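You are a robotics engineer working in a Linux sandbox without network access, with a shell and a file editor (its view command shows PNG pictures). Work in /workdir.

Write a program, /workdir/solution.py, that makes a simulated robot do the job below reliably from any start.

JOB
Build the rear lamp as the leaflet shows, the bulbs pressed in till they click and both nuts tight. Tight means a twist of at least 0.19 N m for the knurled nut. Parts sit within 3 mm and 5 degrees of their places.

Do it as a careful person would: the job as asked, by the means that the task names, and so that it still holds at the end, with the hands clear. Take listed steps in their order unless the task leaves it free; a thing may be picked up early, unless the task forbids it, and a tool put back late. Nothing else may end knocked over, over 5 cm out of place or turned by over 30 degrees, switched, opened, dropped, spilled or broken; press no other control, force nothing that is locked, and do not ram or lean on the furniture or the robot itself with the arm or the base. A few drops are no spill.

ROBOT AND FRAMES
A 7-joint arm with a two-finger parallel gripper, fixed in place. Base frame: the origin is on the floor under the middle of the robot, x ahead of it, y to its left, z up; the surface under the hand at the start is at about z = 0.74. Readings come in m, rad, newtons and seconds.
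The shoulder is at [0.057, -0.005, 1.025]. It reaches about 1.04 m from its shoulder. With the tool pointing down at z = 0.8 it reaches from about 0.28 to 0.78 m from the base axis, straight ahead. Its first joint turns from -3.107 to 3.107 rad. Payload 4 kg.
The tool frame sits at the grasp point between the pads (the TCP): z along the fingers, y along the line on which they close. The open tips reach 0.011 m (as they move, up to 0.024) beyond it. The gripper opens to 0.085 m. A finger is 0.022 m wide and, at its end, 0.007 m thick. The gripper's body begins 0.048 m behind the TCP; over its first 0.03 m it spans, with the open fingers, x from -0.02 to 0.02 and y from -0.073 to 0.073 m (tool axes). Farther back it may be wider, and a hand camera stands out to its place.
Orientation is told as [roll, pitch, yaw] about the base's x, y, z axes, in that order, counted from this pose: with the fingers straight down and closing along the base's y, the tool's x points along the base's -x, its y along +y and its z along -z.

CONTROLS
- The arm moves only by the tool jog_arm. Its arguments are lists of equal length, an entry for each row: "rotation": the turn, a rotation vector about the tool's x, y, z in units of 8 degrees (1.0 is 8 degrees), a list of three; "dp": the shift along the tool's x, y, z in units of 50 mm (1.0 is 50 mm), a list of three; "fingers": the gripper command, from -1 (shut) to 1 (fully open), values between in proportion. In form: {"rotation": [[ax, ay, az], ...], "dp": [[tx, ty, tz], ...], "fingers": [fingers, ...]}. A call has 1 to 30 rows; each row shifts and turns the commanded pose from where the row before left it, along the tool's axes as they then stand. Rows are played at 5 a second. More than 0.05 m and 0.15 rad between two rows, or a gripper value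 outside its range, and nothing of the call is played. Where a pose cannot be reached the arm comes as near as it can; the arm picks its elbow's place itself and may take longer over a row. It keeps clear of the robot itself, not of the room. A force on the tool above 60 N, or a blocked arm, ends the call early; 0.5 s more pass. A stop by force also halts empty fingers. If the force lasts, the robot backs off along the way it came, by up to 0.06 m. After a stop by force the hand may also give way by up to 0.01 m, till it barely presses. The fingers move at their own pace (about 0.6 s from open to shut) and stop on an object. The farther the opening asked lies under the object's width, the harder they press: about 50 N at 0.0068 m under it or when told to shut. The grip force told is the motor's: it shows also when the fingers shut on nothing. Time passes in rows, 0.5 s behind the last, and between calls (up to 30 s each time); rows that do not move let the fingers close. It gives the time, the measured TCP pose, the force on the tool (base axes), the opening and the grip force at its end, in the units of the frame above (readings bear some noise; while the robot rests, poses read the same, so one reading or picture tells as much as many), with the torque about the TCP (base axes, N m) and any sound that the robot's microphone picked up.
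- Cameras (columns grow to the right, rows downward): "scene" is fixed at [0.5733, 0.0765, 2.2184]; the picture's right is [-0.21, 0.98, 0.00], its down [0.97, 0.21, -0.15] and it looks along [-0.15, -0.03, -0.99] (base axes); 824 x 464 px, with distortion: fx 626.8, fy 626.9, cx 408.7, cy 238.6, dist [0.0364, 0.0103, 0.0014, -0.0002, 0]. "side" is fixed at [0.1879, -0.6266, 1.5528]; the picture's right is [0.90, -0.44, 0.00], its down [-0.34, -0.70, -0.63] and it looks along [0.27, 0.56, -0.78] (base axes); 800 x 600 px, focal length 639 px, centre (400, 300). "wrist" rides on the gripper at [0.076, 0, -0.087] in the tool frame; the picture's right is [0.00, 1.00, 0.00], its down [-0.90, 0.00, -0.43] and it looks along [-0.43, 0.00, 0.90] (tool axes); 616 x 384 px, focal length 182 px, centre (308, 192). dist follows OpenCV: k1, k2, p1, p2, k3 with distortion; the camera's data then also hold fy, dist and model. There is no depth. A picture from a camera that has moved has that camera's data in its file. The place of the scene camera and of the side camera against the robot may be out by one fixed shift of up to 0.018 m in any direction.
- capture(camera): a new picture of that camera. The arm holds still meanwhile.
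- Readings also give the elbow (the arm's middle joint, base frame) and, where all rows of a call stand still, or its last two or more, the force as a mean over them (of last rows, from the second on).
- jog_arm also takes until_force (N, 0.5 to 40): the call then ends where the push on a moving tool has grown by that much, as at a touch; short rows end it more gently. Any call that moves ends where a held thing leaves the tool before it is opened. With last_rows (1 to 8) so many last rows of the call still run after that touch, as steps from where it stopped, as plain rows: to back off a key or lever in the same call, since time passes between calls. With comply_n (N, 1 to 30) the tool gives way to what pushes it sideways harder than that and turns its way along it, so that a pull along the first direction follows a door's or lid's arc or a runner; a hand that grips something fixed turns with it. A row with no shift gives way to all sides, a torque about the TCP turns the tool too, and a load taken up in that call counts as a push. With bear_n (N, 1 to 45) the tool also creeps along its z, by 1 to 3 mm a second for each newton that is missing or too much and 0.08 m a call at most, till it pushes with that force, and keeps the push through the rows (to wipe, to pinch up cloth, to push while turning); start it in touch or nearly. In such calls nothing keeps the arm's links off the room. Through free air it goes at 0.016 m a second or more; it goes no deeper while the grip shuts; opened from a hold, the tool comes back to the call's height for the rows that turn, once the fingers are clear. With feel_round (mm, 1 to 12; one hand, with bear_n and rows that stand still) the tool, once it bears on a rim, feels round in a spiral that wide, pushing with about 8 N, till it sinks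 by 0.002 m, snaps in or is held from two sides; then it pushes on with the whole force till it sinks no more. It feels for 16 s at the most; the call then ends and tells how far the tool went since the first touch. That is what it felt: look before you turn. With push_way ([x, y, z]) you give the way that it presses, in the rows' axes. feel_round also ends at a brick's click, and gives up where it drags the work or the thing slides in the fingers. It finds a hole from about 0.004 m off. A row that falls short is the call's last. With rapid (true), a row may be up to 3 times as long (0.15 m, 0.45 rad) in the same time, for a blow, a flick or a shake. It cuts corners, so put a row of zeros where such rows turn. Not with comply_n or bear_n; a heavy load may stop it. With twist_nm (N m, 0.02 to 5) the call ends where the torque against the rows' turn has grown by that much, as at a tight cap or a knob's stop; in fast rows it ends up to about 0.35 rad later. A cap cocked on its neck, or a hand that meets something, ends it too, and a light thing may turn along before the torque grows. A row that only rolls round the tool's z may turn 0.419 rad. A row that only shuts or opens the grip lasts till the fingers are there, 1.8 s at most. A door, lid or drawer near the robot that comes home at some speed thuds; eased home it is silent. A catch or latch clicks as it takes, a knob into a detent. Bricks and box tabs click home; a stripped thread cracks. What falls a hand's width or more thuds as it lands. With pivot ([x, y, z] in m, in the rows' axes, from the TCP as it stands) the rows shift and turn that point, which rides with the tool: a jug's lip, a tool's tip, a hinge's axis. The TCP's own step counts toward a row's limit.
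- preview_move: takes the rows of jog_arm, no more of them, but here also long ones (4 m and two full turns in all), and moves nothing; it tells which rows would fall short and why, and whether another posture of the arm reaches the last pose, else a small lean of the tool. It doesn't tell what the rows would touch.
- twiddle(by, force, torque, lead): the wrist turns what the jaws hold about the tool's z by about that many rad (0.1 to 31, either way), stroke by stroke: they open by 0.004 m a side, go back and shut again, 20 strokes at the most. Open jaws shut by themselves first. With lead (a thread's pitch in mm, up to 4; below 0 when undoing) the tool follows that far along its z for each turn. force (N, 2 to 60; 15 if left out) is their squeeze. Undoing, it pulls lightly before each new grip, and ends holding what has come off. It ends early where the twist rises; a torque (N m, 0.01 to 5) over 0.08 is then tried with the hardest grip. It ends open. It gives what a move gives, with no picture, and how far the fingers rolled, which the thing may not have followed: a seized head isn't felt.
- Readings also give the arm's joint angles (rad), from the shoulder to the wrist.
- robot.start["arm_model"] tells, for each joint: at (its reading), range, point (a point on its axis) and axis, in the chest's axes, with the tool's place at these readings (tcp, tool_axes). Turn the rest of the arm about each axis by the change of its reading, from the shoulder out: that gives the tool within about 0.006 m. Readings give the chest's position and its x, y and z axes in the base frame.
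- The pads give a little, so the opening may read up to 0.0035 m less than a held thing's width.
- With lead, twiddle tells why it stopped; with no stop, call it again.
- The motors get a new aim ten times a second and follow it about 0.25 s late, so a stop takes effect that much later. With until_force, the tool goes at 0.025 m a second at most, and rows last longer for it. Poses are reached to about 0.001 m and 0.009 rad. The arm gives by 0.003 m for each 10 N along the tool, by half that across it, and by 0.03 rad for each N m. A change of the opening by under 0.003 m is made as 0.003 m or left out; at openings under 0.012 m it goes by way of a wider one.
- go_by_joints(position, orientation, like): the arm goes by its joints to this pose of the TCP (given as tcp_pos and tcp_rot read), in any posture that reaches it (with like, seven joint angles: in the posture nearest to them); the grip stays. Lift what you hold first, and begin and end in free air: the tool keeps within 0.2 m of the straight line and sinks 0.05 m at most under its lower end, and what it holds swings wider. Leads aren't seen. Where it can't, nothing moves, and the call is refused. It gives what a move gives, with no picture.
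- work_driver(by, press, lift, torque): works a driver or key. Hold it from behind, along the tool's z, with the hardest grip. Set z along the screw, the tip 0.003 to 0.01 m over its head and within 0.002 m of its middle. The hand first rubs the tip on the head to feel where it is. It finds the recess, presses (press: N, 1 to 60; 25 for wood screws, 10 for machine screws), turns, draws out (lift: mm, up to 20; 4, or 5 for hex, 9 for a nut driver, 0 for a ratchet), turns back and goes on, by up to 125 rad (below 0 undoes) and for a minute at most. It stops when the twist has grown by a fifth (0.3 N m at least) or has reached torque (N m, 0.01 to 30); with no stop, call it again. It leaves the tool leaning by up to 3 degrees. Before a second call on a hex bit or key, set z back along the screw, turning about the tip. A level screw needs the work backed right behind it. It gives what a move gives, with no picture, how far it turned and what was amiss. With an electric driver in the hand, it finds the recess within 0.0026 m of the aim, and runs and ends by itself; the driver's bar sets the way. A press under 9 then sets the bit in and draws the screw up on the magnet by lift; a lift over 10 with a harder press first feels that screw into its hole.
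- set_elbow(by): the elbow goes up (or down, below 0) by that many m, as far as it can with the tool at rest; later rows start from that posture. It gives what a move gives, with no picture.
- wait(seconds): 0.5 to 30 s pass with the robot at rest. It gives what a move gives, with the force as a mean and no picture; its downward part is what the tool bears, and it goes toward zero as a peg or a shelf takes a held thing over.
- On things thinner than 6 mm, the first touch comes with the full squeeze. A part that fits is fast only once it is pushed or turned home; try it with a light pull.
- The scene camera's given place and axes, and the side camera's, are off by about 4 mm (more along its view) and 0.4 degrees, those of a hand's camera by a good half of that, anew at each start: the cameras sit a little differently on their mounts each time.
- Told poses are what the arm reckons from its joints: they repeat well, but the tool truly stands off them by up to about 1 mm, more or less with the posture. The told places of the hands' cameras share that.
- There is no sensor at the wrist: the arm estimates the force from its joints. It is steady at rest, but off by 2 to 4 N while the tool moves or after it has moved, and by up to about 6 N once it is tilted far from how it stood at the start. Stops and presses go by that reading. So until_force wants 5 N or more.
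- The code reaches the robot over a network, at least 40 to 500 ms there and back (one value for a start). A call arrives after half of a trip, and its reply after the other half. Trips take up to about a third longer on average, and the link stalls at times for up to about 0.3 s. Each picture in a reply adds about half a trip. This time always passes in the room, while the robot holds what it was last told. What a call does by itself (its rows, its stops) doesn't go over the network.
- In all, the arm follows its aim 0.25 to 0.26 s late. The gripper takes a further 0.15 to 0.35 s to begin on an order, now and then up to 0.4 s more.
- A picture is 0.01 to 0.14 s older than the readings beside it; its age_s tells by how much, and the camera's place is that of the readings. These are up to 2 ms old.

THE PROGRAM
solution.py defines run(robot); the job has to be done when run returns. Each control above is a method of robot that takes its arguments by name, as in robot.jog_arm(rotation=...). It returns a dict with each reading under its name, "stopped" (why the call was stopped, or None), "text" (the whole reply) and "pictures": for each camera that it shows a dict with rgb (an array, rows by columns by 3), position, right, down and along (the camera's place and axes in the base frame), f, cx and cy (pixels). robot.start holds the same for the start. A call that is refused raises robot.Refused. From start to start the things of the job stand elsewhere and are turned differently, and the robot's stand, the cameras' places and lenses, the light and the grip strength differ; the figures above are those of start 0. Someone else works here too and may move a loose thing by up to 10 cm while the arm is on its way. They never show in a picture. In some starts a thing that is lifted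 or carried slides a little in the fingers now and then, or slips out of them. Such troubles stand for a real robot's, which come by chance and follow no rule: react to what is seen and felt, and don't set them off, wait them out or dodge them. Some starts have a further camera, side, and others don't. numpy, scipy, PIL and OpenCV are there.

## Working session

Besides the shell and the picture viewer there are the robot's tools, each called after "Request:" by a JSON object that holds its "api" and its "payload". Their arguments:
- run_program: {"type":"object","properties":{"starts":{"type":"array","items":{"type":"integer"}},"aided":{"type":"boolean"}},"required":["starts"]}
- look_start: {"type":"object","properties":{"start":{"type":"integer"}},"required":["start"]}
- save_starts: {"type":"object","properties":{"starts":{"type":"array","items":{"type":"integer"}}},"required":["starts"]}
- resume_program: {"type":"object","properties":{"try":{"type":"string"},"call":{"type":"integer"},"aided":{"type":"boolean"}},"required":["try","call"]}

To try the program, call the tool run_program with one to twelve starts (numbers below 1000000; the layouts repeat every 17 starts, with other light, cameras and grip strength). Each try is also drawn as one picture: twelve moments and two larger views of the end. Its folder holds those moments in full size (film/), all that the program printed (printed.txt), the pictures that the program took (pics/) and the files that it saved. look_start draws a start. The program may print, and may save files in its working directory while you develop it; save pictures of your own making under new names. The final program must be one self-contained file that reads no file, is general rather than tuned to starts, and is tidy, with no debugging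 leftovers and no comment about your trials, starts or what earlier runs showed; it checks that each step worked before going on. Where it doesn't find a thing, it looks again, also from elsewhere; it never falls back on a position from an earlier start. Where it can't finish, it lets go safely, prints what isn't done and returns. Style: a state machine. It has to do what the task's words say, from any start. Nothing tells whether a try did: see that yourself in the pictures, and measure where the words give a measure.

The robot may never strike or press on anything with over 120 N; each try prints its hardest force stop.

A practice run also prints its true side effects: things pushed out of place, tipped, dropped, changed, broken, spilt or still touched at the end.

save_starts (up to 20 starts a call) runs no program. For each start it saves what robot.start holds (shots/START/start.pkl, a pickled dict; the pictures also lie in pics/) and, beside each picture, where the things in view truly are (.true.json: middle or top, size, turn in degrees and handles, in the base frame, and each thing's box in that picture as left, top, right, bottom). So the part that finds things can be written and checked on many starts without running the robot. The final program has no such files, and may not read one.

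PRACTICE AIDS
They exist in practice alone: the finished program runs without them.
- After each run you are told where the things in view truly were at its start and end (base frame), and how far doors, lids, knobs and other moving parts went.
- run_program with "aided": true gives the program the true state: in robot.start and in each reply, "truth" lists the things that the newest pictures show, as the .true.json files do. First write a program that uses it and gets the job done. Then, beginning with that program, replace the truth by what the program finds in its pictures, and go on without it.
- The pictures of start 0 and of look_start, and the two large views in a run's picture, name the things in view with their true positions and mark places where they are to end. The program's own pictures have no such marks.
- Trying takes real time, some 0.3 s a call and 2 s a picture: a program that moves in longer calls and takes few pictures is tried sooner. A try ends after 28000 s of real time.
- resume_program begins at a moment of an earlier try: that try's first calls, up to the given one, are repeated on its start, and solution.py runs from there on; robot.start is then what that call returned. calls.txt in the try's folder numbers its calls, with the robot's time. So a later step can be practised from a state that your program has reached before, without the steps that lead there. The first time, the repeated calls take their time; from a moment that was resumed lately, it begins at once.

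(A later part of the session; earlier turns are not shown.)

```bash
cd /workdir && cat src/00_head.py src/10_geometry.py src/20_arm.py src/30_view.py
```

```text
"""Builds the rear lamp: gasket, reflector, bulbs, lenses, bezel, nuts."""
import copy
import functools
import itertools
import math
import re

import cv2
import numpy as np
from scipy.spatial.transform import Rotation

# ---------------------------------------------------------------- geometry

UP = np.array([0.0, 0.0, 1.0])
TOOL_DOWN = np.diag([-1.0, 1.0, -1.0])


def vec(*values):
    return np.array(values, float)


def norm(v):
    return float(np.linalg.norm(v))


def unit(v):
    return np.asarray(v, float) / max(norm(v), 1e-12)


def flat(v):
    return vec(v[0], v[1], 0.0)


def heading(angle):
    return vec(math.cos(angle), math.sin(angle), 0.0)


def bearing(v):
    return math.atan2(v[1], v[0])


def wrap(angle):
    return (angle + math.pi) % (2 * math.pi) - math.pi


def turn(rotvec):
    """Rotation matrix of a rotation vector."""
    return cv2.Rodrigues(np.asarray(rotvec, float).reshape(3, 1))[0]


def turn_of(matrix):
    """Rotation vector of a rotation matrix."""
    return Rotation.from_matrix(matrix).as_rotvec()


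def swing(a, b):
    """The smallest rotation vector that takes direction a to direction b."""
    axis = np.cross(a, b)
    return unit(axis) * math.atan2(norm(axis), float(np.dot(a, b)))


def count_near(place, others, within=0.03):
    return sum(norm(flat(place - other)) < within for other in others)


def box_corners(xs, ys, zs):
    return np.array([(x, y, z) for x in xs for y in ys for z in zs], float)


class Pose:
    """A rigid frame: origin p, axes in the columns of R."""

    def __init__(self, p=(0.0, 0.0, 0.0), R=None):
        self.p = np.array(p, float)
        self.R = np.eye(3) if R is None else np.array(R, float)

    def __matmul__(self, other):
        return Pose(self.p + self.R @ other.p, self.R @ other.R)

    def __call__(self, points):
        return np.asarray(points, float) @ self.R.T + self.p

    def inv(self):
        return Pose(-self.R.T @ self.p, self.R.T)

    def shifted(self, by):
        return Pose(self.p + by, self.R)

    def raised(self, by):
        return self.shifted(UP * by)

    def at_height(self, z):
        return self.raised(z - self.p[2])

    def nudged(self, x):
        """Shifted by x[:3] and turned by x[3:], both in its own axes."""
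        return self @ Pose(x[:3], turn(x[3:6]))

    @property
    def yaw(self):
        return bearing(self.R[:, 0])

    @property
    def tilt(self):
        return math.acos(min(1.0, abs(self.R[2, 2])))


def upright(p, yaw=0.0):
    return Pose(p, turn(UP * yaw))


def tool_axes(yaw, pitch=0.0, roll=0.0):
    """Tool axes; a positive pitch points the fingers towards the heading yaw, with the camera below."""
    return turn(UP * yaw) @ turn([roll, 0, 0]) @ turn([0, -pitch, 0]) @ TOOL_DOWN


# ---------------------------------------------------------------- the arm

OPEN = 0.085
ROW_SHIFT, ROW_TURN, MAX_ROWS = 0.05, math.radians(8), 30


def tip_reach(width):
    """How far the finger tips stand beyond the TCP at this opening."""
    return math.sqrt(0.0571 ** 2 - (width / 2 - 0.0049) ** 2) - 0.0327


class Trouble(Exception):
    """A step did not work; the state machine decides what to do about it."""


class Slip(Trouble):
    """The carried part has fallen."""


class Kinematics:
    """The arm's joints, from the model that the robot gives."""

    def __init__(self, start):
        model = start["arm_model"]
        chest = Pose(start["chest position"], np.array(start["chest axes"]).T)
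        self.at = np.array(model["at"])
        self.low, self.high = np.array(model["range"]).T
        self.points = chest(model["point"])
        self.axes = np.array([unit(chest.R @ a) for a in model["axis"]])
        self.tool = chest @ Pose(model["tcp"], Rotation.from_matrix(np.array(model["tool_axes"]).T).as_matrix())
        self.shoulder = vec(*self.points[0, :2], self.points[1, 2])
        self.upper = norm(self.points[3] - self.points[1])
        self.fore = norm(self.points[5] - self.points[3])
        self.hand = norm(self.tool.p - self.points[5])

    def forward(self, q):
        """The tool's pose, and each joint's point and axis."""
        R, p = np.eye(3), np.zeros(3)
        points, axes = np.empty((7, 3)), np.empty((7, 3))
        for i in range(7):
            points[i], axes[i] = R @ self.points[i] + p, R @ self.axes[i]
            R = R @ turn(self.axes[i] * (q[i] - self.at[i]))
            p = points[i] - R @ self.points[i]
        return Pose(p, R) @ self.tool, points, axes

    def slack(self, pose):
        """How much farther the wrist could stretch at this pose, in m."""
        return self.upper + self.fore - norm(pose.p - self.hand * pose.R[:, 2] - self.shoulder)

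    def solve(self, pose, q, keep_elbow_up=False):
        """The joint angles next to q that reach the pose, limits aside; None if there are none."""
        q = np.array(q, float)
        for _ in range(40):
            now, points, axes = self.forward(q)
            error = np.r_[pose.p - now.p, 0.3 * turn_of(pose.R @ now.R.T)]
            if norm(error) < 3e-4:
                return q
            J = np.vstack([np.cross(axes, now.p - points).T, 0.3 * axes.T])
            if keep_elbow_up:
                J[:, 2] = 0
            step = J.T @ np.linalg.solve(J @ J.T + 1e-4 * np.eye(6), error)
            q += step * min(1.0, 0.4 / max(np.abs(step).max(), 1e-9))
        return None

    def posture(self, pose):
        """The elbow-up joint angles for a pose; None if it is out of reach."""
        wrist = pose.p - self.hand * pose.R[:, 2] - self.shoulder
        a, b, c = self.upper, self.fore, norm(wrist)
        if not 0.25 < c < a + b - 0.002:
            return None
        lift = math.acos(wrist[2] / c) - math.acos((a * a + c * c - b * b) / (2 * a * c))
        bend = math.pi - math.acos((a * a + b * b - c * c) / (2 * a * b))
        q = vec(bearing(wrist), lift, 0, bend, 0, 0, 0)
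        straight, _, axes = self.forward(q)
        ahead, side = straight.R[:, 2], axes[5]
        q[5] = norm(swing(ahead, pose.R[:, 2]))
        q[4] = swing(side, unit(np.cross(ahead, pose.R[:, 2]))) @ axes[4]
        bent, _, axes = self.forward(q)
        q[6] = turn_of(pose.R @ bent.R.T) @ axes[6]
        return self.solve(pose, q, keep_elbow_up=True)

    def margin(self, q):
        """The least distance of any joint from its ends, in rad."""
        return -1.0 if q is None else float(np.minimum(q - self.low, self.high - q).min())

    def ease(self, pose):
        """Above 0 where the pose is well within reach and away from a straight wrist; 1 is ample."""
        q = self.posture(pose)
        if q is None:
            return -1.0
        return min(1.0, (self.slack(pose) - 0.008) / 0.04, (self.margin(q) - 0.15) / 0.35, (abs(q[5]) - 0.3) / 0.3)

    def follow(self, path, q):
        """The least joint margin along a path of poses."""
        least = math.inf
        for pose in path:
            q = self.solve(pose, q)
            if q is None:
                return -1.0
            least = min(least, self.margin(q))
        return least


def line(a, b, shift=0.04, extra_turns=0, least_rows=1):
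    """Poses from a to b, a row apart; the lean and the turn about the vertical change evenly."""
    leans = [swing(-UP, pose.R[:, 2]) for pose in (a, b)]
    yaws = [bearing((turn(-lean) @ pose.R @ TOOL_DOWN)[:, 0]) for lean, pose in zip(leans, (a, b))]
    spin = wrap(yaws[1] - yaws[0]) + 2 * math.pi * extra_turns
    rows = max(least_rows, math.ceil(norm(b.p - a.p) / shift), math.ceil((abs(spin) + norm(leans[1] - leans[0])) / 0.12))
    return [Pose(a.p + (b.p - a.p) * t,
                 turn(leans[0] + (leans[1] - leans[0]) * t) @ turn(UP * (yaws[0] + spin * t)) @ TOOL_DOWN)
            for t in np.arange(1, rows + 1) / rows]


def arc(a, b, centre, dip, extra_turns):
    """Poses from a to b that swing round a vertical axis, drawn in towards it by dip on the way."""
    start, end = flat(a.p - centre), flat(b.p - centre)
    sweep = wrap(bearing(end) - bearing(start))
    length = math.hypot(max(norm(start), norm(end)) * sweep, abs(norm(end) - norm(start)) + math.pi * dip)
    poses = line(a, b, 0.03, extra_turns, math.ceil(length / 0.035))
    for k, pose in enumerate(poses, 1):
        t = k / len(poses)
        radius = norm(start) + (norm(end) - norm(start)) * t
        radius = max(radius - dip * math.sin(math.pi * t), min(radius, 0.42))
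        pose.p[:2] = (centre + radius * heading(bearing(start) + sweep * t))[:2]
    return poses


class Arm:
    """Moves the tool to poses in the base frame and keeps the last readings."""

    def __init__(self, robot):
        self.robot = robot
        self.kin = Kinematics(robot.start)
        self.opening = robot.start["width"]
        self.load_width = None
        self.heard = ""
        self.read(robot.start)
        self.aim = self.pose

    def read(self, reply):
        self.reply = reply
        self.pose = Pose(reply["tcp_pos"], Rotation.from_euler("xyz", reply["tcp_rot"]).as_matrix() @ TOOL_DOWN)
        self.joints = np.array(reply["joint angles"])
        self.width = reply["width"]
        self.force = np.array(reply.get("mean force", reply["wrist_force"]))
        self.stopped = reply["stopped"] or ""
        self.heard += str(reply.get("heard") or "")

    def ask(self, name, **arguments):
        try:
            self.read(getattr(self.robot, name)(**arguments))
        except self.robot.Refused as refusal:
            raise Trouble(f"{name} was refused: {refusal}") from None

    def grips(self, width, wider=0.006):
        """Whether the fingers press on something of about that width; they get a second to do so."""
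        def pressing():
            return -0.006 < self.width - width < wider and self.reply["gripper_force"] > 4

        if not pressing():
            stopped = self.stopped
            self.ask("wait", seconds=1.0)
            self.stopped = stopped
        return pressing()

    def call(self, name, **arguments):
        """Runs a control that leaves the aim where the tool ends, and watches the load."""
        self.ask(name, **arguments)
        self.aim = self.pose
        if self.load_width and not self.grips(self.load_width):
            self.load_width = None
            raise Slip("the part left the fingers")

    def jog(self, rows, **options):
        """Plays poses as the rows of one call; returns the number of the row that the tool got to."""
        steps = [a.inv() @ b for a, b in zip([self.aim] + rows, rows)]
        self.call("jog_arm", rotation=[(turn_of(step.R) / ROW_TURN).tolist() for step in steps],
                  dp=[(step.p / ROW_SHIFT).tolist() for step in steps],
                  fingers=[float(np.clip(2 * self.opening / OPEN - 1, -1, 1))] * len(steps), **options)
        reached = int(np.argmin([self.miss(row) for row in rows])) if self.stopped else len(rows) - 1
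        aim = Pose(self.pose.p, rows[reached].R) if self.stopped else rows[reached]
        if norm(turn_of(aim.R.T @ self.pose.R)) < 0.03 and norm(aim.p - self.pose.p) < (0.04 if self.force[2] > 15 else 0.025):
            self.aim = aim
        return reached

    def play(self, path, **options):
        """Plays a path, also on past a jolt of the load in the fingers; False if the robot stopped early."""
        jolts = 0
        while path:
            path = path[self.jog(path[:MAX_ROWS], **options) + 1:]
            if "left the tool" in self.stopped and jolts < 3:
                jolts += 1
                path = line(self.aim, path[0]) + path[1:] if path else path
            elif self.stopped:
                return False
        return True

    def miss(self, goal, lever=0.1):
        """How far the tool is from a goal; turns count by their effect at the lever's length."""
        return norm(goal.p - self.pose.p) + lever * norm(turn_of(goal.R @ self.pose.R.T))

    def move(self, goal, shift=0.04, **options):
        """A straight move; False if it was stopped."""
        return self.play(line(self.aim, goal, shift), **options)

    def feel(self, height, shift, force=6.0):
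        """Goes straight down to a height of the TCP; False if it touched something before."""
        return self.move(self.aim.at_height(height), shift, until_force=force)

    def settle(self, goal, lever=0.03, within=0.0006, tries=4):
        """Takes out what is left between the measured pose and a goal close by."""
        for _ in range(tries):
            if self.miss(goal, lever) < within:
                break
            shift, spin = goal.p - self.pose.p, turn_of(goal.R @ self.pose.R.T)
            path = line(self.aim, Pose(self.aim.p + 0.7 * shift, turn(0.7 * spin) @ self.aim.R))
            self.play(path + path[-1:])
        self.aim = Pose(self.pose.p, self.aim.R)

    def press(self, most):
        """Pushes straight down, a little harder each time, till something clicks; steers out any sideways push."""
        start, unloaded = self.pose, self.force
        for _ in range(24):
            if self.heard or self.force[2] > most or self.pose.p[2] < start.p[2] - 0.008:
                break
            steer = flat(0.0002 * (self.force - unloaded) + 0.5 * (start.p - self.pose.p))
            if not self.move(self.aim.shifted(steer - 0.002 * UP), 0.0012):
                break
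        self.move(start, 0.008)

    def grip(self, opening):
        if opening > self.width:
            self.load_width = None
        if opening != self.opening:
            self.opening = opening
            self.play([self.aim])

    def rest(self):
        self.play([self.aim] * 2)

    def repose(self, goal):
        """Goes by the joints to a pose high above the bench, with the elbow up; in stages if they have far to turn."""
        posture = self.kin.posture(goal)
        if self.kin.margin(posture) <= 0:
            raise Trouble("a pose is out of reach")
        for stage in np.linspace(self.joints, posture, int(abs(posture - self.joints)[:6].max() / 1.3) + 2)[1:]:
            pose = self.kin.forward(stage)[0]
            angles = Rotation.from_matrix(pose.R @ TOOL_DOWN).as_euler("xyz")
            self.call("go_by_joints", position=pose.p.tolist(), orientation=angles.tolist(), like=stage.tolist())

    def hulls(self):
        """Convex pieces that together hold the whole arm."""
        _, joints, _ = self.kin.forward(self.joints)
        ball = np.array([unit(p) for p in box_corners((-1, 0, 1), (-1, 0, 1), (-1, 0, 1))])
        chain = [(self.kin.shoulder - UP * 0.3, 0.13), (self.kin.shoulder, 0.08), (joints[3], 0.08), (joints[5], 0.07),
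                 (self.pose((0.02, 0, -0.15)), 0.085), (self.pose((0, 0, -0.03)), 0.08)]
        return [np.vstack([a + ra * ball, b + rb * ball]) for (a, ra), (b, rb) in zip(chain, chain[1:])]


# ---------------------------------------------------------------- pictures and edge fitting

CAMERA_AT = vec(0.0757, 0.0, -0.0856)


def hand_hulls(width):
    """Convex pieces of the gripper in the tool frame, as the hand camera sees them."""
    tip, y = tip_reach(width), width / 2
    pad = box_corners((-0.011, 0.011), (y, y + 0.0075), (tip, tip - 0.038))
    back = np.vstack([box_corners((-0.008, 0.008), (y + 0.004, y + 0.011), (tip - 0.01,)),
                      box_corners((-0.0135, 0.0135), (y + 0.001, y + 0.021), (tip - 0.036, tip - 0.052))])
    links = np.vstack([box_corners((-0.0195, 0.0195), (y + 0.001, y + 0.016), (tip - 0.04,)),
                       box_corners((-0.0195, 0.0195), (y + 0.016, y + 0.033), (tip - 0.047,)),
                       box_corners((-0.0195, 0.0195), (0.004, 0.075), (-0.085,))])
    body = box_corners((-0.03, 0.03), (-0.03, 0.03), (-0.05, -0.085))
    return [body] + [piece * (1, side, 1) for piece in (pad, back, links) for side in (1, -1)]


class View:
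    """A picture with its camera; for the hand camera also the tool's pose and what the gripper hides."""

    def __init__(self, picture, width=None, mount=None):
        self.rgb = np.asarray(picture["rgb"], np.float32)
        self.size = vec(self.rgb.shape[1], self.rgb.shape[0])
        self.focal = vec(picture["f"], picture.get("fy", picture["f"]))
        self.centre = vec(picture["cx"], picture["cy"]) - 0.5
        self.distortion = picture.get("dist")
        axes = np.array([picture["right"], picture["down"], picture["along"]]).T
        self.told = Pose(picture["position"], Rotation.from_matrix(axes).as_matrix())
        self.camera = self.told
        self.width = width
        self.open = np.ones(self.rgb.shape[:2], np.uint8)
        if mount is not None:
            self.tool = self.told @ mount.told.inv()
            self.camera = self.tool @ mount.true
            for hull in hand_hulls(width):
                self.hide(self.tool(hull))

    def soft(self):
        """The picture, smoothed and with its colour cast taken out."""
        return cv2.GaussianBlur(self.rgb, (0, 0), 0.6) * self.gains

    def vivid(self):
        """The picture with a further channel that sets warm colours off against all others, lit or not."""
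        r, _, b = cv2.split(self.rgb * self.gains)
        return np.dstack([0.5 * self.rgb, 110 * np.tanh((r - b - 15) / 35)])

    def gains(self):
        return (BENCH_RGB / bench_colour(self)).astype(np.float32)

    def project(self, points, camera=None):
        camera = camera or self.camera
        local = (np.asarray(points, float) - camera.p) @ camera.R
        xy = local[..., :2] / np.maximum(local[..., 2:], 1e-3)
        if self.distortion is not None:
            k1, k2, p1, p2, k3 = self.distortion
            x, y = xy[..., 0], xy[..., 1]
            r2 = np.minimum(x * x + y * y, 4.0)
            gain = 1 + r2 * (k1 + r2 * (k2 + r2 * k3))
            xy = np.stack([x * gain + 2 * p1 * x * y + p2 * (r2 + 2 * x * x),
                           y * gain + p1 * (r2 + 2 * y * y) + 2 * p2 * x * y], -1)
        return xy * self.focal + self.centre

    def hide(self, points, grow=2):
        """Leaves the outline of a convex body out of all later measurements."""
        hull = cv2.convexHull(np.clip(self.project(points), -4000, 4000).round().astype(np.int32))
        cv2.fillConvexPoly(self.open, hull, 0)
        cv2.polylines(self.open, [hull], True, 0, 2 * grow - 1)

    def masked(self, hulls, afresh=False):
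        """A twin of this view with further bodies left out."""
        twin = copy.copy(self)
        twin.open = np.ones_like(self.open) if afresh else self.open.copy()
        for hull in hulls:
            twin.hide(hull)
        return twin

    def sample(self, image, pixels, how=cv2.INTER_LINEAR):
        pixels = np.clip(pixels, -100, 10000).astype(np.float32)
        grid = pixels.reshape(len(pixels), -1, 2)
        values = cv2.remap(image, grid[..., 0], grid[..., 1], how, borderMode=cv2.BORDER_CONSTANT)
        return values.reshape(pixels.shape[:-1] + image.shape[2:])

    def sees(self, points):
        return self.sample(self.open, self.project(points), cv2.INTER_NEAREST) > 0

    def tint_at(self, name, points):
        """How much the picture looks like that kind of surface at each point; 0 where it is hidden."""
        return tint_of(name, self.sample(self.soft, self.project(points))) * self.sees(points)

    def find_edges(self, points, tangents, reach, vivid):
        """Looks across each model edge for a change of colour: its pixel, its normal and its strength."""
        at = self.project(points)
        along = self.project(points + 1e-4 * tangents) - at
        along /= np.maximum(np.linalg.norm(along, axis=1, keepdims=True), 1e-9)
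        normal = np.stack([-along[:, 1], along[:, 0]], 1)
        offsets = np.arange(-reach - 1, reach + 1.01, 0.25)
        across = at[:, None] + offsets[None, :, None] * normal[:, None]
        image = self.vivid if vivid else self.rgb
        profile = sum(self.sample(image, across + side * along[:, None], cv2.INTER_CUBIC) for side in (-0.7, 0, 0.7))
        slope = np.linalg.norm(profile[:, 4:] - profile[:, :-4], axis=2) / 3
        offsets = offsets[2:-2]
        peak = (slope[:, 1:-1] >= slope[:, :-2]) & (slope[:, 1:-1] >= slope[:, 2:])
        merit = np.sqrt(slope[:, 1:-1]) * np.exp(-0.5 * (offsets[1:-1] / (0.9 * reach)) ** 2) * peak
        best, rows = merit.argmax(1) + 1, np.arange(len(at))
        left, top, right = (slope[rows, best + k] for k in (-1, 0, 1))
        offset = offsets[best] + 0.125 * (left - right) / np.minimum(left - 2 * top + right, -1e-6)
        seen = self.sample(self.open, across[:, ::4], cv2.INTER_NEAREST).min(1) > 0
        return at + np.clip(offset, -reach, reach)[:, None] * normal, normal, top * (merit.max(1) > 0), seen


class Mount:
    """The hand camera in the tool frame: as the robot tells it, and as it truly sits."""

    def __init__(self):
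        lean = math.asin(0.4305)
        along = vec(-math.sin(lean), 0, math.cos(lean))
        self.told = Pose(CAMERA_AT, np.array([[0, 1, 0], np.cross(along, [0, 1, 0]), along]).T)
        self.true = self.told


class Edges:
    """Points on a model's edges, in its own frame, with their tangents."""

    def __init__(self, *pieces, vivid=False):
        self.vivid = vivid
        self.points = np.vstack([piece[0] for piece in pieces])
        self.tangents = np.vstack([piece[1] for piece in pieces])


def ring(centre, radius, count):
    """A level circle: points, tangents and outward normals."""
    angles = (np.arange(count) + 0.5) * 2 * math.pi / count
    out = np.stack([np.cos(angles), np.sin(angles), np.zeros(count)], 1)
    return np.array(centre) + radius * out, np.cross(UP, out), out


def only(piece, keep):
    return tuple(part[keep] for part in piece)


def facing(piece, eye):
    """Which points of a rim have their wall turned towards the eye."""
    return np.einsum("ij,ij->i", eye - piece[0], piece[2]) > 0


def flanks(centre, radius, low, high, eye, count):
    """The two outlines of an upright cylinder."""
    towards = flat(eye - np.array(centre))
    angle = math.acos(min(1.0, radius / max(norm(towards), 1e-6)))
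    points = [flat(centre) + radius * heading(bearing(towards) + side * angle) + UP * z
              for side in (1, -1) for z in np.linspace(low, high, count)]
    return np.array(points), np.repeat([UP, -UP], count, axis=0)


class Fit:
    """The result of matching a model to pictures."""

    def __init__(self, x, count, seen):
        self.x, self.count, self.share, self.merit = x, count, count / max(seen, 1), 2 * count - seen


def fit_edges(items, sigma, reaches=(6, 3, 1.5, 1.5), least=10.0):
    """Finds the parameters x, with the prior spreads sigma, that lay model edges on picture edges.

    Each item is (view, model, place): model(eye) gives the edges seen from a point, and place(x) gives
    the model's pose and the camera's (None for the view's own).
    """
    sigma = np.array(sigma, float)
    x = np.zeros(len(sigma))
    for reach in reaches:
        matches, seen_count = [], 0
        for view, model, place in items:
            pose, camera = place(x)
            back = view.camera @ (camera or view.camera).inv() @ pose
            edges = model(back.inv()(view.camera.p))
            pixels, normals, strength, seen = view.find_edges(back(edges.points), edges.tangents @ back.R.T, reach, edges.vivid)
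            good = seen & (strength > least)
            seen_count += int(seen.sum())
            matches.append((view, place, edges.points[good], pixels[good], normals[good]))

        def misses(u):
            parts = []
            for view, place, points, pixels, normals in matches:
                pose, camera = place(u * sigma)
                parts.append(np.einsum("ij,ij->i", view.project(pose(points), camera) - pixels, normals))
            return np.concatenate(parts)

        u, scale = x / sigma, max(0.35, reach / 4)
        for _ in range(4):
            miss = misses(u)
            slopes = np.stack([(misses(u + 1e-3 * e) - miss) * 1e3 for e in np.eye(len(u))], 1)
            for _ in range(3):
                weight = 1 / (1 + (miss / scale) ** 2) / (3 * scale) ** 2
                information = slopes.T @ (slopes * weight[:, None]) + np.eye(len(u))
                step = -np.linalg.solve(information, slopes.T @ (weight * miss) + u)
                u, miss = u + step, miss + slopes @ step
        x = u * sigma
    return Fit(x, int((np.abs(misses(u)) < 0.7).sum()), seen_count)
```

```bash
cd /workdir && cat src/35_stencil.py src/40_parts.py
```

```text
# ---------------------------------------------------------------- finding things by colour and shape

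TABLE = 0.74
BENCH_RGB = vec(110, 140, 156)


def ramp(x, start, end):
    return np.clip((x - start) / (end - start), 0, 1)


def bench_colour(view):
    """The colour of the bench top in this picture: the bluest of the common ones."""
    spots = np.array([heading(a) * r + UP * TABLE for a in np.arange(-1.2, 1.7, 0.02) for r in np.arange(0.25, 0.95, 0.01)])
    colours = view.sample(view.rgb, view.project(spots[view.sees(spots)]))
    colours = colours[colours.sum(1) > 150]
    if len(colours) < 50:
        return BENCH_RGB
    blue = (colours[:, 2] - colours[:, 0]) / (colours.sum(1) + 30)
    middle = np.sort(blue)[int(0.88 * len(blue))]
    for _ in range(4):
        middle = blue[abs(blue - middle) < 0.025].mean()
    return np.median(colours[abs(blue - middle) < 0.025], 0)


def tint_of(name, colours):
    """How much each colour looks like that kind of surface, from 0 to 1."""
    if name.startswith("no "):
        return 1 - tint_of(name[3:], colours)
    r, g, b = np.moveaxis(colours, -1, 0)
    total = r + g + b + 30
    warm, leafy, light = (r - b) / total, (2 * g - r - b) / total, (r + g + b) / float(BENCH_RGB.sum())
    plain = [(abs(leafy - 0.02), 0.13, 0.07)]
    grey = plain + [(warm, -0.08, -0.045), (warm, 0.13, 0.07)]
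    ramps = {"bench": plain + [(warm, -0.045, -0.075)],
             "grey": grey,
             "dark": grey + [(light, 1.15, 0.75)],
             "pale": grey + [(light, 0.75, 1.15)],
             "white": grey + [(light, 1.0, 1.4)],
             "green": [(leafy, 0.1, 0.17), (warm, 0.06, 0.0)],
             "amber": [(warm, 0.24, 0.34), (leafy, -0.3, -0.15), (light, 0.45, 0.7)],
             "red": [(leafy, -0.15, -0.3)],
             "wood": [(warm, 0.04, 0.12), (leafy, -0.25, -0.12)],
             "brass": [(warm, 0.0, 0.14), (leafy, 0.02, 0.08)]}
    return math.prod(ramp(*limits) for limits in ramps[name])


class Stencil:
    """How a thing looks from above. Each layer is (tint, region(x, y), weight); the score is their product."""

    def __init__(self, half, cell, yaws, least, *layers):
        self.half, self.cell, self.yaws, self.least, self.layers = half, cell, yaws, least, layers

    def grid(self, radius):
        ticks = np.arange(-math.ceil(radius / self.cell), math.ceil(radius / self.cell) + 1) * self.cell
        return np.meshgrid(ticks, ticks, indexing="ij")

    def scores(self, view, points, yaws):
        """How well the picture shows the thing at each point of a grid, for each of its turns."""
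        pixels = view.project(points)
        seen = view.sample(view.open, pixels, cv2.INTER_NEAREST).astype(np.float32)
        plans = [view.sample(tint_of(tint, view.soft), pixels) * seen for tint, _, _ in self.layers]
        u, v = self.grid(self.half)
        scores = np.ones((len(yaws), *seen.shape), np.float32)
        for score, yaw in zip(scores, yaws):
            along, across = u * math.cos(yaw) + v * math.sin(yaw), v * math.cos(yaw) - u * math.sin(yaw)
            for plan, (_, region, weight) in zip(plans, self.layers):
                mask = region(along, across).astype(np.float32)
                tint, share = (cv2.filter2D(image, -1, mask / mask.sum()) for image in (plan, seen))
                score *= np.clip(tint / np.maximum(0.7 * share + 0.3, 0.6), 0, 1) ** weight
        return scores

    def find(self, views, centre, radius, yaws=None, leniency=1.0):
        """The places within radius of centre and at its height that all the views agree on, as (score, pose), best first."""
        x, y = self.grid(radius + self.half)
        yaws = self.yaws if yaws is None else yaws
        scores = np.min([self.scores(view, np.stack([x, y, 0 * x], -1) + centre, yaws) for view in views], axis=0)
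        best = scores.max(0) * (np.hypot(x, y) < radius)
        found = []
        while len(found) < 4 and best.max() > leniency * self.least:
            i, j = np.unravel_index(best.argmax(), best.shape)
            found.append((float(best[i, j]), upright(centre + vec(x[i, j], y[i, j], 0), yaws[scores[:, i, j].argmax()])))
            best[np.hypot(x - x[i, j], y - y[i, j]) < min(self.half, 0.05)] = 0
        return found


def disc(inner, outer, places=(0.0,)):
    return lambda x, y: sum((inner <= np.hypot(x - at, y)) & (np.hypot(x - at, y) < outer) for at in places) > 0


def strip(half_x, y_from, y_to):
    return lambda x, y: (abs(x) < half_x) & (y_from <= abs(y)) & (abs(y) < y_to)


def without(region, gap):
    return lambda x, y: region(x, y) & ~gap(x, y)


HALF_TURN, FULL_TURN = np.radians(np.arange(0, 180, 5)), np.radians(np.arange(0, 360, 30))


# ---------------------------------------------------------------- the kit
# Each part's frame sits in the middle of its underside, z up; a plate's x runs along it.
# The housing's frame sits in the middle of its top face, x towards the amber end.

PITCH, STUD_X, STUD_R, STUD_TOP = 0.062, 0.125, 0.003, 0.036
SOCKET_TOP, HOUSING_TOP = 0.014, 0.032
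PLATE_HALF = vec(0.14, 0.029)
LENS_R, LENS_BORE, LENS_TOP, FLANGE_R, FLANGE_TOP = 0.023, 0.0208, 0.032, 0.0265, 0.003
NUT_R, NUT_TOP, COLLAR_R, NUT_COLLAR = 0.013, 0.017, 0.0075, 0.0065
CAP_R, CAP_TOP, GLASS_R, BULB_TOP = 0.0072, 0.018, 0.009, 0.038
BULB_LIES = math.radians(85)
SOCKETS, STUDS = (PITCH, 0.0, -PITCH), (STUD_X, -STUD_X)
LAMP_HALF, LAMP_TOP, RAIL_TOP = vec(0.1428, 0.0318), SOCKET_TOP + LENS_TOP, 0.014
PAD_DEPTH, FINGER_HALF = 0.007, 0.011
STIFF = 1e-5
LAMP_BODY = box_corners(*[(-h, h) for h in LAMP_HALF], (-0.02, SOCKET_TOP))
JIG_BOARD = box_corners((-0.1594, 0.1594), (-0.0515, 0.0515), (-HOUSING_TOP, -0.0215))


def rounded_rectangle(half, corner, z):
    """The rim of a plate: points, tangents and outward normals."""
    points, normals = [], []
    for side in (1, -1):
        for x in np.linspace(-1, 1, 45) * (half[0] - corner):
            points.append((x, side * half[1], z))
            normals.append((0, side, 0))
        for y in np.linspace(-1, 1, 8) * (half[1] - corner):
            points.append((side * half[0], y, z))
            normals.append((side, 0, 0))
        for angle in (0.3, 0.8, 1.3, -0.3, -0.8, -1.3):
            out = heading(angle) * (side, 1, 1)
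            points.append(vec(*((half - corner) * np.sign(out[:2])), z) + corner * out)
            normals.append(out)
    return np.array(points), np.cross(UP, normals), np.array(normals, float)


def lathe(profile, centre=(0, 0, 0)):
    """Points on a turned body, from its (radius, height) profile."""
    return np.vstack([ring(vec(*centre) + UP * z, radius, 48)[0] for radius, z in profile])


def outline(body, eye, count):
    """The outline of a convex body as seen from the eye."""
    look = turn(swing(UP, unit(body.mean(0) - eye)))
    local = (body - eye) @ look
    image = (1000 * local[:, :2] / local[:, 2:]).astype(np.float32)
    corners = cv2.convexHull(image, returnPoints=False).ravel()
    corners = np.r_[corners, corners[0]]
    ends = np.r_[0, np.cumsum(np.linalg.norm(np.diff(image[corners], axis=0), axis=1))]
    at = (np.arange(count) + 0.5) * ends[-1] / count
    piece = np.searchsorted(ends, at) - 1
    steps = np.diff(body[corners], axis=0)[piece]
    part = (at - ends[piece]) / (ends[piece + 1] - ends[piece])
    return body[corners][piece] + steps * part[:, None], steps / np.linalg.norm(steps, axis=1, keepdims=True)


def clean_rim(rim, eye):
    """The stretches of a top rim that hide their wall, so that they make one edge only."""
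    sight = eye - rim[0]
    return only(rim, np.einsum("ij,ij->i", sight, rim[2]) < 0.04 * np.linalg.norm(sight, axis=1))


def hole(centre, radius, count):
    points, tangents, out = ring(centre, radius, count)
    return points, tangents, -out


def housing_edges(eye, covered=0.0):
    """What shows of the housing while the plates on it reach up to that height."""
    pieces = [flanks((x, 0, 0), STUD_R, covered + 0.004, STUD_TOP - 0.003, eye, 8) for x in STUDS]
    pieces = [only(piece, np.full(16, norm(flat(eye) - (x, 0, 0)) > 0.3 * eye[2])) for piece, x in zip(pieces, STUDS)]
    if covered <= SOCKET_TOP:
        pieces += [hole((x, 0, SOCKET_TOP), 0.0075, 24) for x in SOCKETS]
    if covered < SOCKET_TOP:
        pieces += [clean_rim(ring((x, 0, SOCKET_TOP), 0.0107, 24), eye) for x in SOCKETS]
    if covered == 0:
        pieces.append(clean_rim(rounded_rectangle(LAMP_HALF, 0.0144, 0.0), eye))
    return Edges(*pieces)


def jig_edges(eye):
    return Edges(outline(JIG_BOARD, eye, 160), vivid=True)


def pad_edges(width):
    """The edges of the pads' inner faces, in the tool frame."""
    tip = tip_reach(width)
    ends = [(x, side * width / 2, tip) for side in (1, -1) for x in np.linspace(-0.008, 0.006, 8)]
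    backs = [(-0.0107, side * width / 2, tip - z) for side in (1, -1) for z in np.linspace(0.004, 0.03, 12)]
    return Edges((np.array(ends), np.tile([1.0, 0, 0], (len(ends), 1))), (np.array(backs), np.tile(UP, (len(backs), 1))))


def fit_pose(sights, guess, sigma, reaches=(6, 3, 1.5, 1.5)):
    """Refines a pose from (view, model) pairs; sigma tells how far it may shift and turn in its own axes."""
    fit = fit_edges([(view, model, lambda x: (guess.nudged(x), None)) for view, model in sights], sigma, reaches)
    return guess.nudged(fit.x), fit


def calibrate(views, mount, housing):
    """Finds the hand camera's true seat and the housing together, from the housing, its jig and the open fingers."""
    def seat(x):
        return Pose(mount.true.p + x[:3], turn(x[3:6]) @ mount.true.R)

    def housing_at(x):
        return housing.nudged(vec(*x[6:9], 0, 0, x[9]))

    def items_of(view):
        def on_housing(x):
            return housing_at(x), view.tool @ seat(x)

        return [(view, housing_edges, on_housing), (view.masked([housing(LAMP_BODY)]), jig_edges, on_housing),
                (view.masked([], afresh=True), lambda eye: pad_edges(view.width), lambda x: (view.tool, view.tool @ seat(x)))]

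    fit = fit_edges([item for view in views for item in items_of(view)],
                    [0.004] * 3 + [0.007] * 3 + [0.006, 0.006, 0.0002, 0.04], (8, 6, 4, 2, 1.5, 1.5))
    return seat(fit.x), housing_at(fit.x), fit


class Grasp:
    """A way to take a part: the pads close on the anchor, with the finger tips no lower than the floor.

    From a direct grasp the part can be fitted; from the others it is first laid down elsewhere, and from one
    that rights it a part that lies on its side can be stood up. A grasp of no width is a hook: the closed
    fingers go into a window of the part, to draw it nearer.
    """

    def __init__(self, anchor, floor, yaw, pitch, width, gap, cost, direct=False, rights=False):
        R = tool_axes(yaw, pitch)
        tip = anchor + PAD_DEPTH * R[:, 2]
        tip[2] = max(tip[2], floor + FINGER_HALF * abs(math.sin(pitch)))
        self.tool = Pose(tip - tip_reach(width) * R[:, 2], R)
        self.width, self.opening, self.cost, self.direct, self.rights = width, width + 2 * gap, cost, direct, rights


def attitudes(middle, tilts, yaws=FULL_TURN):
    """Poses with the part's point at that height in the origin, and its axis tilted every way."""
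    return [Pose(R=turn(UP * yaw) @ turn([0, tilt, 0])) @ Pose(UP * -middle) for tilt in tilts for yaw in (yaws if tilt else [0.0])]


def overturned(middle, step):
    """Upside-down poses with the part's point at that height in the origin, or a step beside it."""
    return [Pose(by + UP * middle, turn([0, math.pi, 0])) for by in box_corners((0, -step, step), (0, -step, step), (0,))]


class Part:
    """What all parts share. The heights of a fitting are those of the underside, above the housing's top:

    it is lined up at entry, lowered towards aim, let go if it got as deep as enough, and ends at seat.
    """

    squeeze, wider = 0.003, 0.006
    lever = 0.03
    aside = 0.0
    headings = ()
    swivels, skids, sway, creep = (0.0,), (), (0.01, 0.015, 0.01), 0.0006
    foot = np.zeros((1, 3))
    play = (0.002, 0.002, 0.0003, 0.002, 0.002, STIFF)
    tumble = (0.005, 0.005, 0.005, 0.3, 0.3, STIFF)

    def colour_share(self, view, pose):
        points = pose(self.skin)
        return float(view.tint_at(self.tint, points).sum() / max(view.sees(points).sum(), len(points) / 3))

    def credit(self, views, pose):
        """How far marks other than its edges bear out a pose, from 0 to 1."""
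        return 1.0

    def lowest(self, pose):
        return pose(self.body)[:, 2].min()

    def lying(self, pose):
        """How the part comes to rest when it is let go in this pose."""
        return upright(flat(pose.p) + UP * TABLE, pose.yaw)

    def layings(self, pose):
        """The turns about the line between the pads that may be made before the part is laid down, best first."""
        return [lambda across: np.eye(3)]

    def seat_yaws(self, held):
        """The part's turns on the lamp that bring the hand to one of the allowed headings."""
        return [angle - bearing(held.R[1]) + math.pi / 2 for angle in self.headings]


class Plate(Part):
    """A flat part with three windows and a stud hole at each end."""

    squeeze, lever, aside = 0.06, STUD_X, 0.07
    swivels, sway = (0.0, 0.12, -0.12, 0.25, -0.25), (0.02, 0.06, 0.01)
    skids = (0.004, -0.004, 0.008, -0.008, 0.012, -0.012)
    foot = box_corners(STUDS, (0,), (0,))
    play = (0.002, 0.002, 0.0005, 0.01, 0.005, 0.02)
    tumble = (0.006, 0.006, 0.006, 0.2, 0.08, 0.05)
    skin = box_corners((-0.135, -0.113, -0.095, -0.031, 0.031, 0.095, 0.113, 0.135), (-0.02, 0.02), (0.004,))
    attitudes = [Pose(R=turn([roll, pitch, 0])) for roll in (0, 0.35, -0.35) for pitch in (0, 0.12, -0.12, 0.24, -0.24)]

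    def __init__(self, name, tint, thickness, window, seat, entry, enough, dip, collar=0.0):
        self.name, self.tint, self.thickness, self.window, self.collar = name, tint, thickness, window, collar
        self.seat, self.entry, self.aim, self.enough, self.dip = seat, entry, seat - 0.003, enough, dip
        self.body = box_corners(np.linspace(-1, 1, 9) * PLATE_HALF[0], PLATE_HALF[1] * vec(-1, 1), (0, thickness + collar))
        self.plan_height = RAIL_TOP + thickness
        face, windows = without(strip(0.135, 0, 0.026), disc(0, window + 0.003, SOCKETS)), disc(window - 0.012, window - 0.003, SOCKETS)
        self.stencil = Stencil(0.15, 0.004, HALF_TURN, 0.4, (tint, face, 1.5), ("no " + tint, windows, 0.7),
                               ("bench", strip(0.13, 0.034, 0.044), 0.5))
        shade = "dark" if tint == "grey" else tint
        self.blobs = [Stencil(0.15, 0.004, HALF_TURN, 0.2, (shade, face, 1.5), ("no " + shade, windows, 0.3),
                              ("no " + shade, strip(0.13, 0.034, 0.044), 0.5))]

    def edges(self, eye):
        top = self.thickness
        pieces = [clean_rim(rounded_rectangle(PLATE_HALF, 0.0123, top), eye)]
        pieces += [ring((x, 0, top), 0.0033, 12) for x in STUDS]
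        pieces += [clean_rim(hole((x, 0, top + self.collar), self.window, 36), eye) for x in SOCKETS]
        return Edges(*pieces)

    def guesses(self, spot):
        level = [(spot.at_height(TABLE + z), [0.005, 0.005, 0.0005, 0.002, 0.002, 0.05], 1.0) for z in (RAIL_TOP, 0.0)]
        leaning = [(spot.at_height(TABLE + 0.01).nudged(vec(0, 0, 0, roll, 0, 0)), [0.005, 0.005, 0.005, 0.12, 0.06, 0.05], 0.9)
                   for roll in (0.0, 0.3, -0.3)]
        return level + leaning

    def grasps(self, pose):
        roll = abs(pose.R[2, 1])
        width, sag = 2 * PLATE_HALF[1] * math.sqrt(1 - roll ** 2) + self.thickness * roll, PLATE_HALF[1] * roll
        found = []
        for side in (1, -1):
            yaw = bearing(-side * pose.R[:, 0])
            for x, cost in ((0.031, 0.0), (0.0, 0.2), (0.06, 0.4), (-0.031, 0.5), (-0.07, 1.0), (0.08, 1.0)):
                anchor = pose((side * x, 0, 0)) - UP * sag
                found += [Grasp(anchor, max(TABLE + 0.001, anchor[2] - self.dip), yaw, pitch, width, gap,
                                cost + 2 * abs(pitch) + tightness + 20 * max(0.0, roll - 0.1), roll < 0.06 and abs(x) < 0.065)
                          for pitch in (0.0, -0.2, 0.2, -0.4, 0.4, -0.7) for gap, tightness in ((0.01, 0), (0.005, 0.3), (0.0025, 0.6))]
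            if self.window > 0.02:
                found += [Grasp(pose((x, 0, 0)), TABLE + 0.001, yaw + math.pi / 2, pitch, PITCH - 2 * self.window + 0.004, 0.014,
                                0.5 + 2 * abs(pitch)) for x in (-PITCH / 2, PITCH / 2) for pitch in (0.0, -0.4, -0.7, -0.85)]
        if self.window > 0.015:
            found += [Grasp(pose((0, 0, self.thickness)), TABLE + 0.003, bearing(-pose.p), -pitch, 0.0, 0.0,
                            pitch + (1 if roll > 0.06 else -1)) for pitch in (0.0, 0.3, 0.5, 0.65, 0.8, 0.95)]
        return found

    def seat_yaws(self, held):
        return [0.0, math.pi]


class Turned(Part):
    """A round part that stands on its underside and is taken by its waist."""

    creep = 0.0002

    def guesses(self, spot):
        step = self.radius / 3.3
        return [(spot.at_height(TABLE).shifted(by), [step, step, 0.0003, 0.002, 0.002, STIFF], 1.0)
                for by in box_corners((0, -step, step), (0, -step, step), (0,))]

    def grasps(self, pose):
        axis = pose.R[:, 2]
        yaws = FULL_TURN if abs(axis[2]) > 0.98 else bearing(axis) + FULL_TURN[::6]
        return [Grasp(pose((0, 0, self.waist)), self.lowest(pose) + self.clearance, yaw, pitch, 2 * self.radius, self.gap,
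                      2 * abs(pitch), axis[2] > 0.995 and abs(pitch) <= self.steepest,
                      axis[2] < 0.7 and tool_axes(yaw, pitch)[:, 2] @ axis < -0.7)
                for yaw in yaws for pitch in (0.0, -0.2, 0.2, -0.4, 0.4, -0.6, 0.6, -0.8, -1.0)]

    def lying(self, pose):
        return super().lying(pose) if pose.R[2, 2] > 0.7 else pose

    def layings(self, pose):
        def turned_to(tilt, across):
            axis = pose.R[:, 2]
            return turn(across * (tilt - math.atan2(axis @ np.cross(across, UP), axis[2])))

        return [functools.partial(turned_to, tilt) for tilt in (0.0, 0.3, -0.3, 1.6, -1.6) if math.cos(tilt) > pose.R[2, 2] - 0.4]


class Lens(Turned):
    radius, waist, clearance, gap, steepest = LENS_R, 0.019, 0.008, 0.012, 0.4
    dome = lathe([(LENS_R, FLANGE_TOP), (LENS_R, LENS_TOP - 0.002), (LENS_R - 0.0017, LENS_TOP - 0.0003)])
    body = np.vstack([dome, lathe([(FLANGE_R, 0), (FLANGE_R, FLANGE_TOP)])])[::4]
    skin = lathe([(0.017, 0.008), (0.017, 0.026)])[::6]
    attitudes = attitudes(LENS_TOP / 2, (0, 0.45, 0.95, 1.5)) + overturned(LENS_TOP / 2, 0.005)
    plan_height, squeeze, wider, aside = 0.025, 0.0035, 0.01, 0.08
    seat = SOCKET_TOP
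    entry, aim, enough = seat + 0.01, seat - 0.003, seat + 0.004
    headings = (0.0, math.pi)

    def __init__(self, colour):
        self.name = colour + " lens"
        self.tint, shade = ("grey", "pale") if colour == "white" else (colour, colour)
        self.stencil = Stencil(0.05, 0.002, [0.0], 0.45, (colour, disc(0, 0.021), 2.0), ("no " + shade, disc(0.036, 0.048), 2.0))
        self.blobs = [Stencil(0.05, 0.002, [0.0], 0.2, (self.tint, disc(0, 0.02), 2.0), (shade, disc(0, 0.025), 0.7),
                              ("no " + colour, disc(0.032, 0.044), 1.0), ("no " + self.tint, disc(0.032, 0.044), 0.3))]

    def edges(self, eye):
        dome = outline(self.dome, eye, 64)
        top, flange = ring((0, 0, LENS_TOP - 0.001), LENS_R - 0.0004, 48), ring((0, 0, FLANGE_TOP), FLANGE_R, 48)
        if eye[2] < 0:
            return Edges(only(dome, dome[0][:, 2] > 0.012 - 0.02 * unit(eye)[2]), ring((0, 0, 0), FLANGE_R, 64),
                         ring((0, 0, 0), LENS_BORE, 32))
        return Edges(only(dome, dome[0][:, 2] > 0.012), only(top, facing(top, eye)), only(flange, facing(flange, eye)))


class Nut(Turned):
    name, tint = "nut", "grey"
    radius, waist, clearance, gap, steepest = NUT_R, 0.013, 0.002, 0.009, 0.0
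    wheel = lathe([(NUT_R, NUT_COLLAR), (NUT_R, NUT_TOP - 0.0005)])
    body = np.vstack([wheel, lathe([(COLLAR_R, 0)])])[::4]
    skin = ring((0, 0, NUT_TOP - 0.003), 0.008, 12)[0]
    rim = np.array([heading(math.pi + angle) * radius + UP * z for angle in np.arcsin(np.linspace(-0.85, 0.85, 9))
                    for radius, heights in ((NUT_R, (0.008, 0.0107, 0.0133, 0.016)), (COLLAR_R, (0.001, 0.0035))) for z in heights])
    beside_rim = np.vstack([box_corners((-0.011,), np.linspace(-0.009, 0.009, 7), (0.02,)), box_corners((-0.004,), (-0.016, 0.016), (0.009, 0.015)),
                            box_corners((-0.005,), (-0.011, 0.011), (0.0, 0.003)), box_corners((-0.006,), (-0.004, 0, 0.004), (-0.003,))])
    attitudes = attitudes(0.011, (0, 0.4, 0.75)) + overturned(0.009, 0.003)
    plan_height = 0.014
    seat = 0.023
    entry, aim, enough = STUD_TOP + 0.003, STUD_TOP - 0.012, STUD_TOP - 0.004
    headings = FULL_TURN
    stencil = Stencil(0.03, 0.0015, [0.0], 0.45, ("grey", disc(0.004, 0.012), 1.5), ("no wood", disc(0, 0.018), 2.0),
                      ("no grey", disc(0.02, 0.029), 2.0), ("bench", disc(0.02, 0.029), 0.5))
    blobs = [Stencil(0.03, 0.0015, [0.0], 0.3, (tint, disc(0, 0.011), 1.0), ("no " + tint, disc(0.018, 0.026), 1.0)) for tint in ("grey", "pale")]

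    def edges(self, eye):
        rise = unit(eye - UP * NUT_TOP / 2)[2]
        top = [ring((0, 0, NUT_TOP - 0.0005), NUT_R - 0.0001, 40), ring((0, 0, NUT_TOP), STUD_R, 20)]
        if rise > 0.6:
            return Edges(*top)
        under = [ring((0, 0, 0), COLLAR_R, 24), ring((0, 0, 0), STUD_R, 12)]
        return Edges(outline(self.wheel, eye, 48), *(top if rise > 0.2 else under if rise < -0.2 else []))

    def credit(self, views, pose):
        """The upper face has a dark hole; unless it gleams, it is of one shade, which ends at its edge."""
        z, radius = (NUT_TOP, NUT_R) if pose.R[2, 2] > 0 else (0.0, COLLAR_R)
        plain = False
        for view in views:
            hole, face, beyond = (view.sample(view.soft, view.project(pose(lathe([(r, z) for r in radii]))))
                                  for radii in ([0.0008], np.linspace(0.0052, radius - 0.0018, 3), [radius + 0.0028]))
            shade = np.median(face, 0)
            if hole.mean() >= 0.5 * shade.mean():
                return 0.0
            inside, outside = ((abs(colours - shade).max(1) < 0.17 * shade.mean()).mean() for colours in (face, beyond))
            plain |= inside > 0.9 and outside < 0.5
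        return 1.0 if plain else 0.5

    def shows_knurl(self, view, pose):
        """Whether the side of the rim that faces the camera is striped."""
        angles = bearing(pose.inv()(view.camera.p)) + np.linspace(-0.9, 0.9, 40)
        points = [[heading(angle) * NUT_R + UP * z for angle in angles] for z in (0.009, 0.0115, 0.014)]
        shades = view.sample(view.rgb, view.project(pose(points)), cv2.INTER_CUBIC).mean((0, 2))[None]
        return (shades - cv2.GaussianBlur(shades, (0, 0), 3)).std() > 6


class Bulb(Part):
    name, tint, squeeze = "bulb", "brass", 0.0025
    cap = lathe([(CAP_R - 0.0015, 0), (CAP_R, 0.0018), (CAP_R, CAP_TOP)])
    glass = lathe([(CAP_R, CAP_TOP), (GLASS_R, CAP_TOP + 0.004), (GLASS_R, BULB_TOP - 0.004), (0.006, BULB_TOP)])
    body = np.vstack([cap, glass])[::6]
    skin = box_corners((-0.003, 0.003), (-0.003, 0.003), (0.004, 0.009, 0.014))
    attitudes = attitudes(CAP_TOP / 2, (0.9, 1.48, 1.95))
    plan_height = 0.009
    play = (0.0005, 0.002, 0.003, 0.1, 0.02, STIFF)
    seat = 0.0
    entry, aim, enough = SOCKET_TOP + 0.003, SOCKET_TOP - 0.009, SOCKET_TOP - 0.006
    headings = [side * angle for side in (1, -1) for angle in (0.7, 1.0, 1.3, 1.84, 2.14, 2.44)]
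    stencil = Stencil(0.025, 0.0015, [0.0], 0.3, ("brass", disc(0, 0.007), 1.0),
                      ("no wood", disc(0.014, 0.024), 1.5), ("bench", disc(0.014, 0.024), 0.5))
    blobs = [Stencil(0.025, 0.0015, [0.0], 0.15, ("brass", disc(0, 0.007), 1.0), ("no brass", disc(0.014, 0.022), 1.0))]

    def edges(self, eye):
        cap, glass = outline(self.cap, eye, 56), outline(self.glass, eye, 24)
        neck = ring((0, 0, CAP_TOP), CAP_R, 24)
        return Edges(only(cap, cap[0][:, 2] < CAP_TOP - 0.001), only(neck, facing(neck, eye)),
                     only(glass, glass[0][:, 2] > CAP_TOP + 0.003), vivid=True)

    def credit(self, views, pose):
        """Unlike a stretch of wooden rail, the cap differs in colour from what lies beyond its ends."""
        for view in views:
            colours = view.sample(view.soft, view.project(pose(box_corners((0,), (0,), (-0.005, CAP_TOP / 2, CAP_TOP + 0.005)))))
            if np.ptp(colours, axis=0).max() > 0.2 * colours.mean():
                return 1.0
        return 0.0

    def guesses(self, spot):
        return [(spot.at_height(TABLE + 0.0077) @ attitude, [0.0005, 0.003, 0.003, 0.3, 0.03, STIFF], 1.0)
                for attitude in attitudes(CAP_TOP / 2, (BULB_LIES,))]

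    def lying(self, pose):
        return upright(flat(pose.p) + UP * (TABLE + 0.007), bearing(pose.R[:, 2])) @ Pose(R=turn([0, BULB_LIES, 0]))

    def grasps(self, pose):
        along, floor = bearing(pose.R[:, 2]), self.lowest(pose) + 0.002
        slope = float(np.clip(math.acos(pose.R[2, 2]) - BULB_LIES, -0.75, 0.25))
        found = [Grasp(pose((0, 0, 0.027)), floor + 0.001, along, -math.pi / 4 - slope, 2 * GLASS_R, gap, cost, True)
                 for gap, cost in ((0.01, 0.0), (0.005, 0.3))]
        for flip in (0.0, math.pi):
            for pitch in (0.0, -0.4, 0.4, -0.7, -0.9):
                for skew in (0.0, 0.4, -0.4):
                    cost = abs(pitch) + 2 * abs(skew)
                    found.append(Grasp(pose((0, 0, 0.024)), floor, along + flip + skew, pitch, 2 * GLASS_R, 0.007 + 0.02 * abs(skew), cost))
                found.append(Grasp(pose((0, 0, BULB_TOP / 2)), floor, along + flip + math.pi / 2, pitch, BULB_TOP, 0.008, 1 + abs(pitch)))
        return found


GASKET = Plate("gasket", "green", 0.004, 0.0118, seat=0.0, entry=STUD_TOP + 0.003, enough=0.008, dip=0.003)
REFLECTOR = Plate("reflector", "pale", 0.010, 0.0175, seat=0.004, entry=STUD_TOP + 0.003, enough=0.01, dip=0.001, collar=0.006)
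BEZEL = Plate("bezel", "grey", 0.006, 0.0238, seat=SOCKET_TOP + FLANGE_TOP, entry=LAMP_TOP + 0.003, enough=0.025, dip=0.002)
PLATES, NUT, BULB = (GASKET, REFLECTOR, BEZEL), Nut(), Bulb()
STEPS = ([(GASKET, 0.0), (REFLECTOR, 0.0)] + [(BULB, x) for x in SOCKETS]
         + [(Lens(colour), x) for colour, x in zip(("amber", "red", "white"), SOCKETS)]
         + [(BEZEL, 0.0)] + [(NUT, x) for x in STUDS])

HOUSING_STENCIL = Stencil(0.17, 0.004, HALF_TURN, 0.2, ("dark", without(strip(0.135, 0, 0.028), disc(0, 0.015, SOCKETS)), 2.0),
                          ("wood", strip(0.16, 0.036, 0.054), 0.7), ("no dark", strip(0.16, 0.036, 0.054), 0.5),
                          ("no bench", disc(0, 0.022, SOCKETS), 1.0))
LEAFLET_STENCIL = Stencil(0.24, 0.005, None, 0.2, ("white", lambda x, y: (abs(y) < 0.205) & (0 < x) & (x < 0.025), 1.0),
                          ("no bench", lambda x, y: (abs(y) < 0.2) & (0 < x) & (x < 0.1), 2.0),
                          ("bench", lambda x, y: (abs(y) < 0.22) & (-0.03 < x) & (x < 0), 1.0),
                          ("bench", strip(0.015, 0.215, 0.235), 0.3))
```

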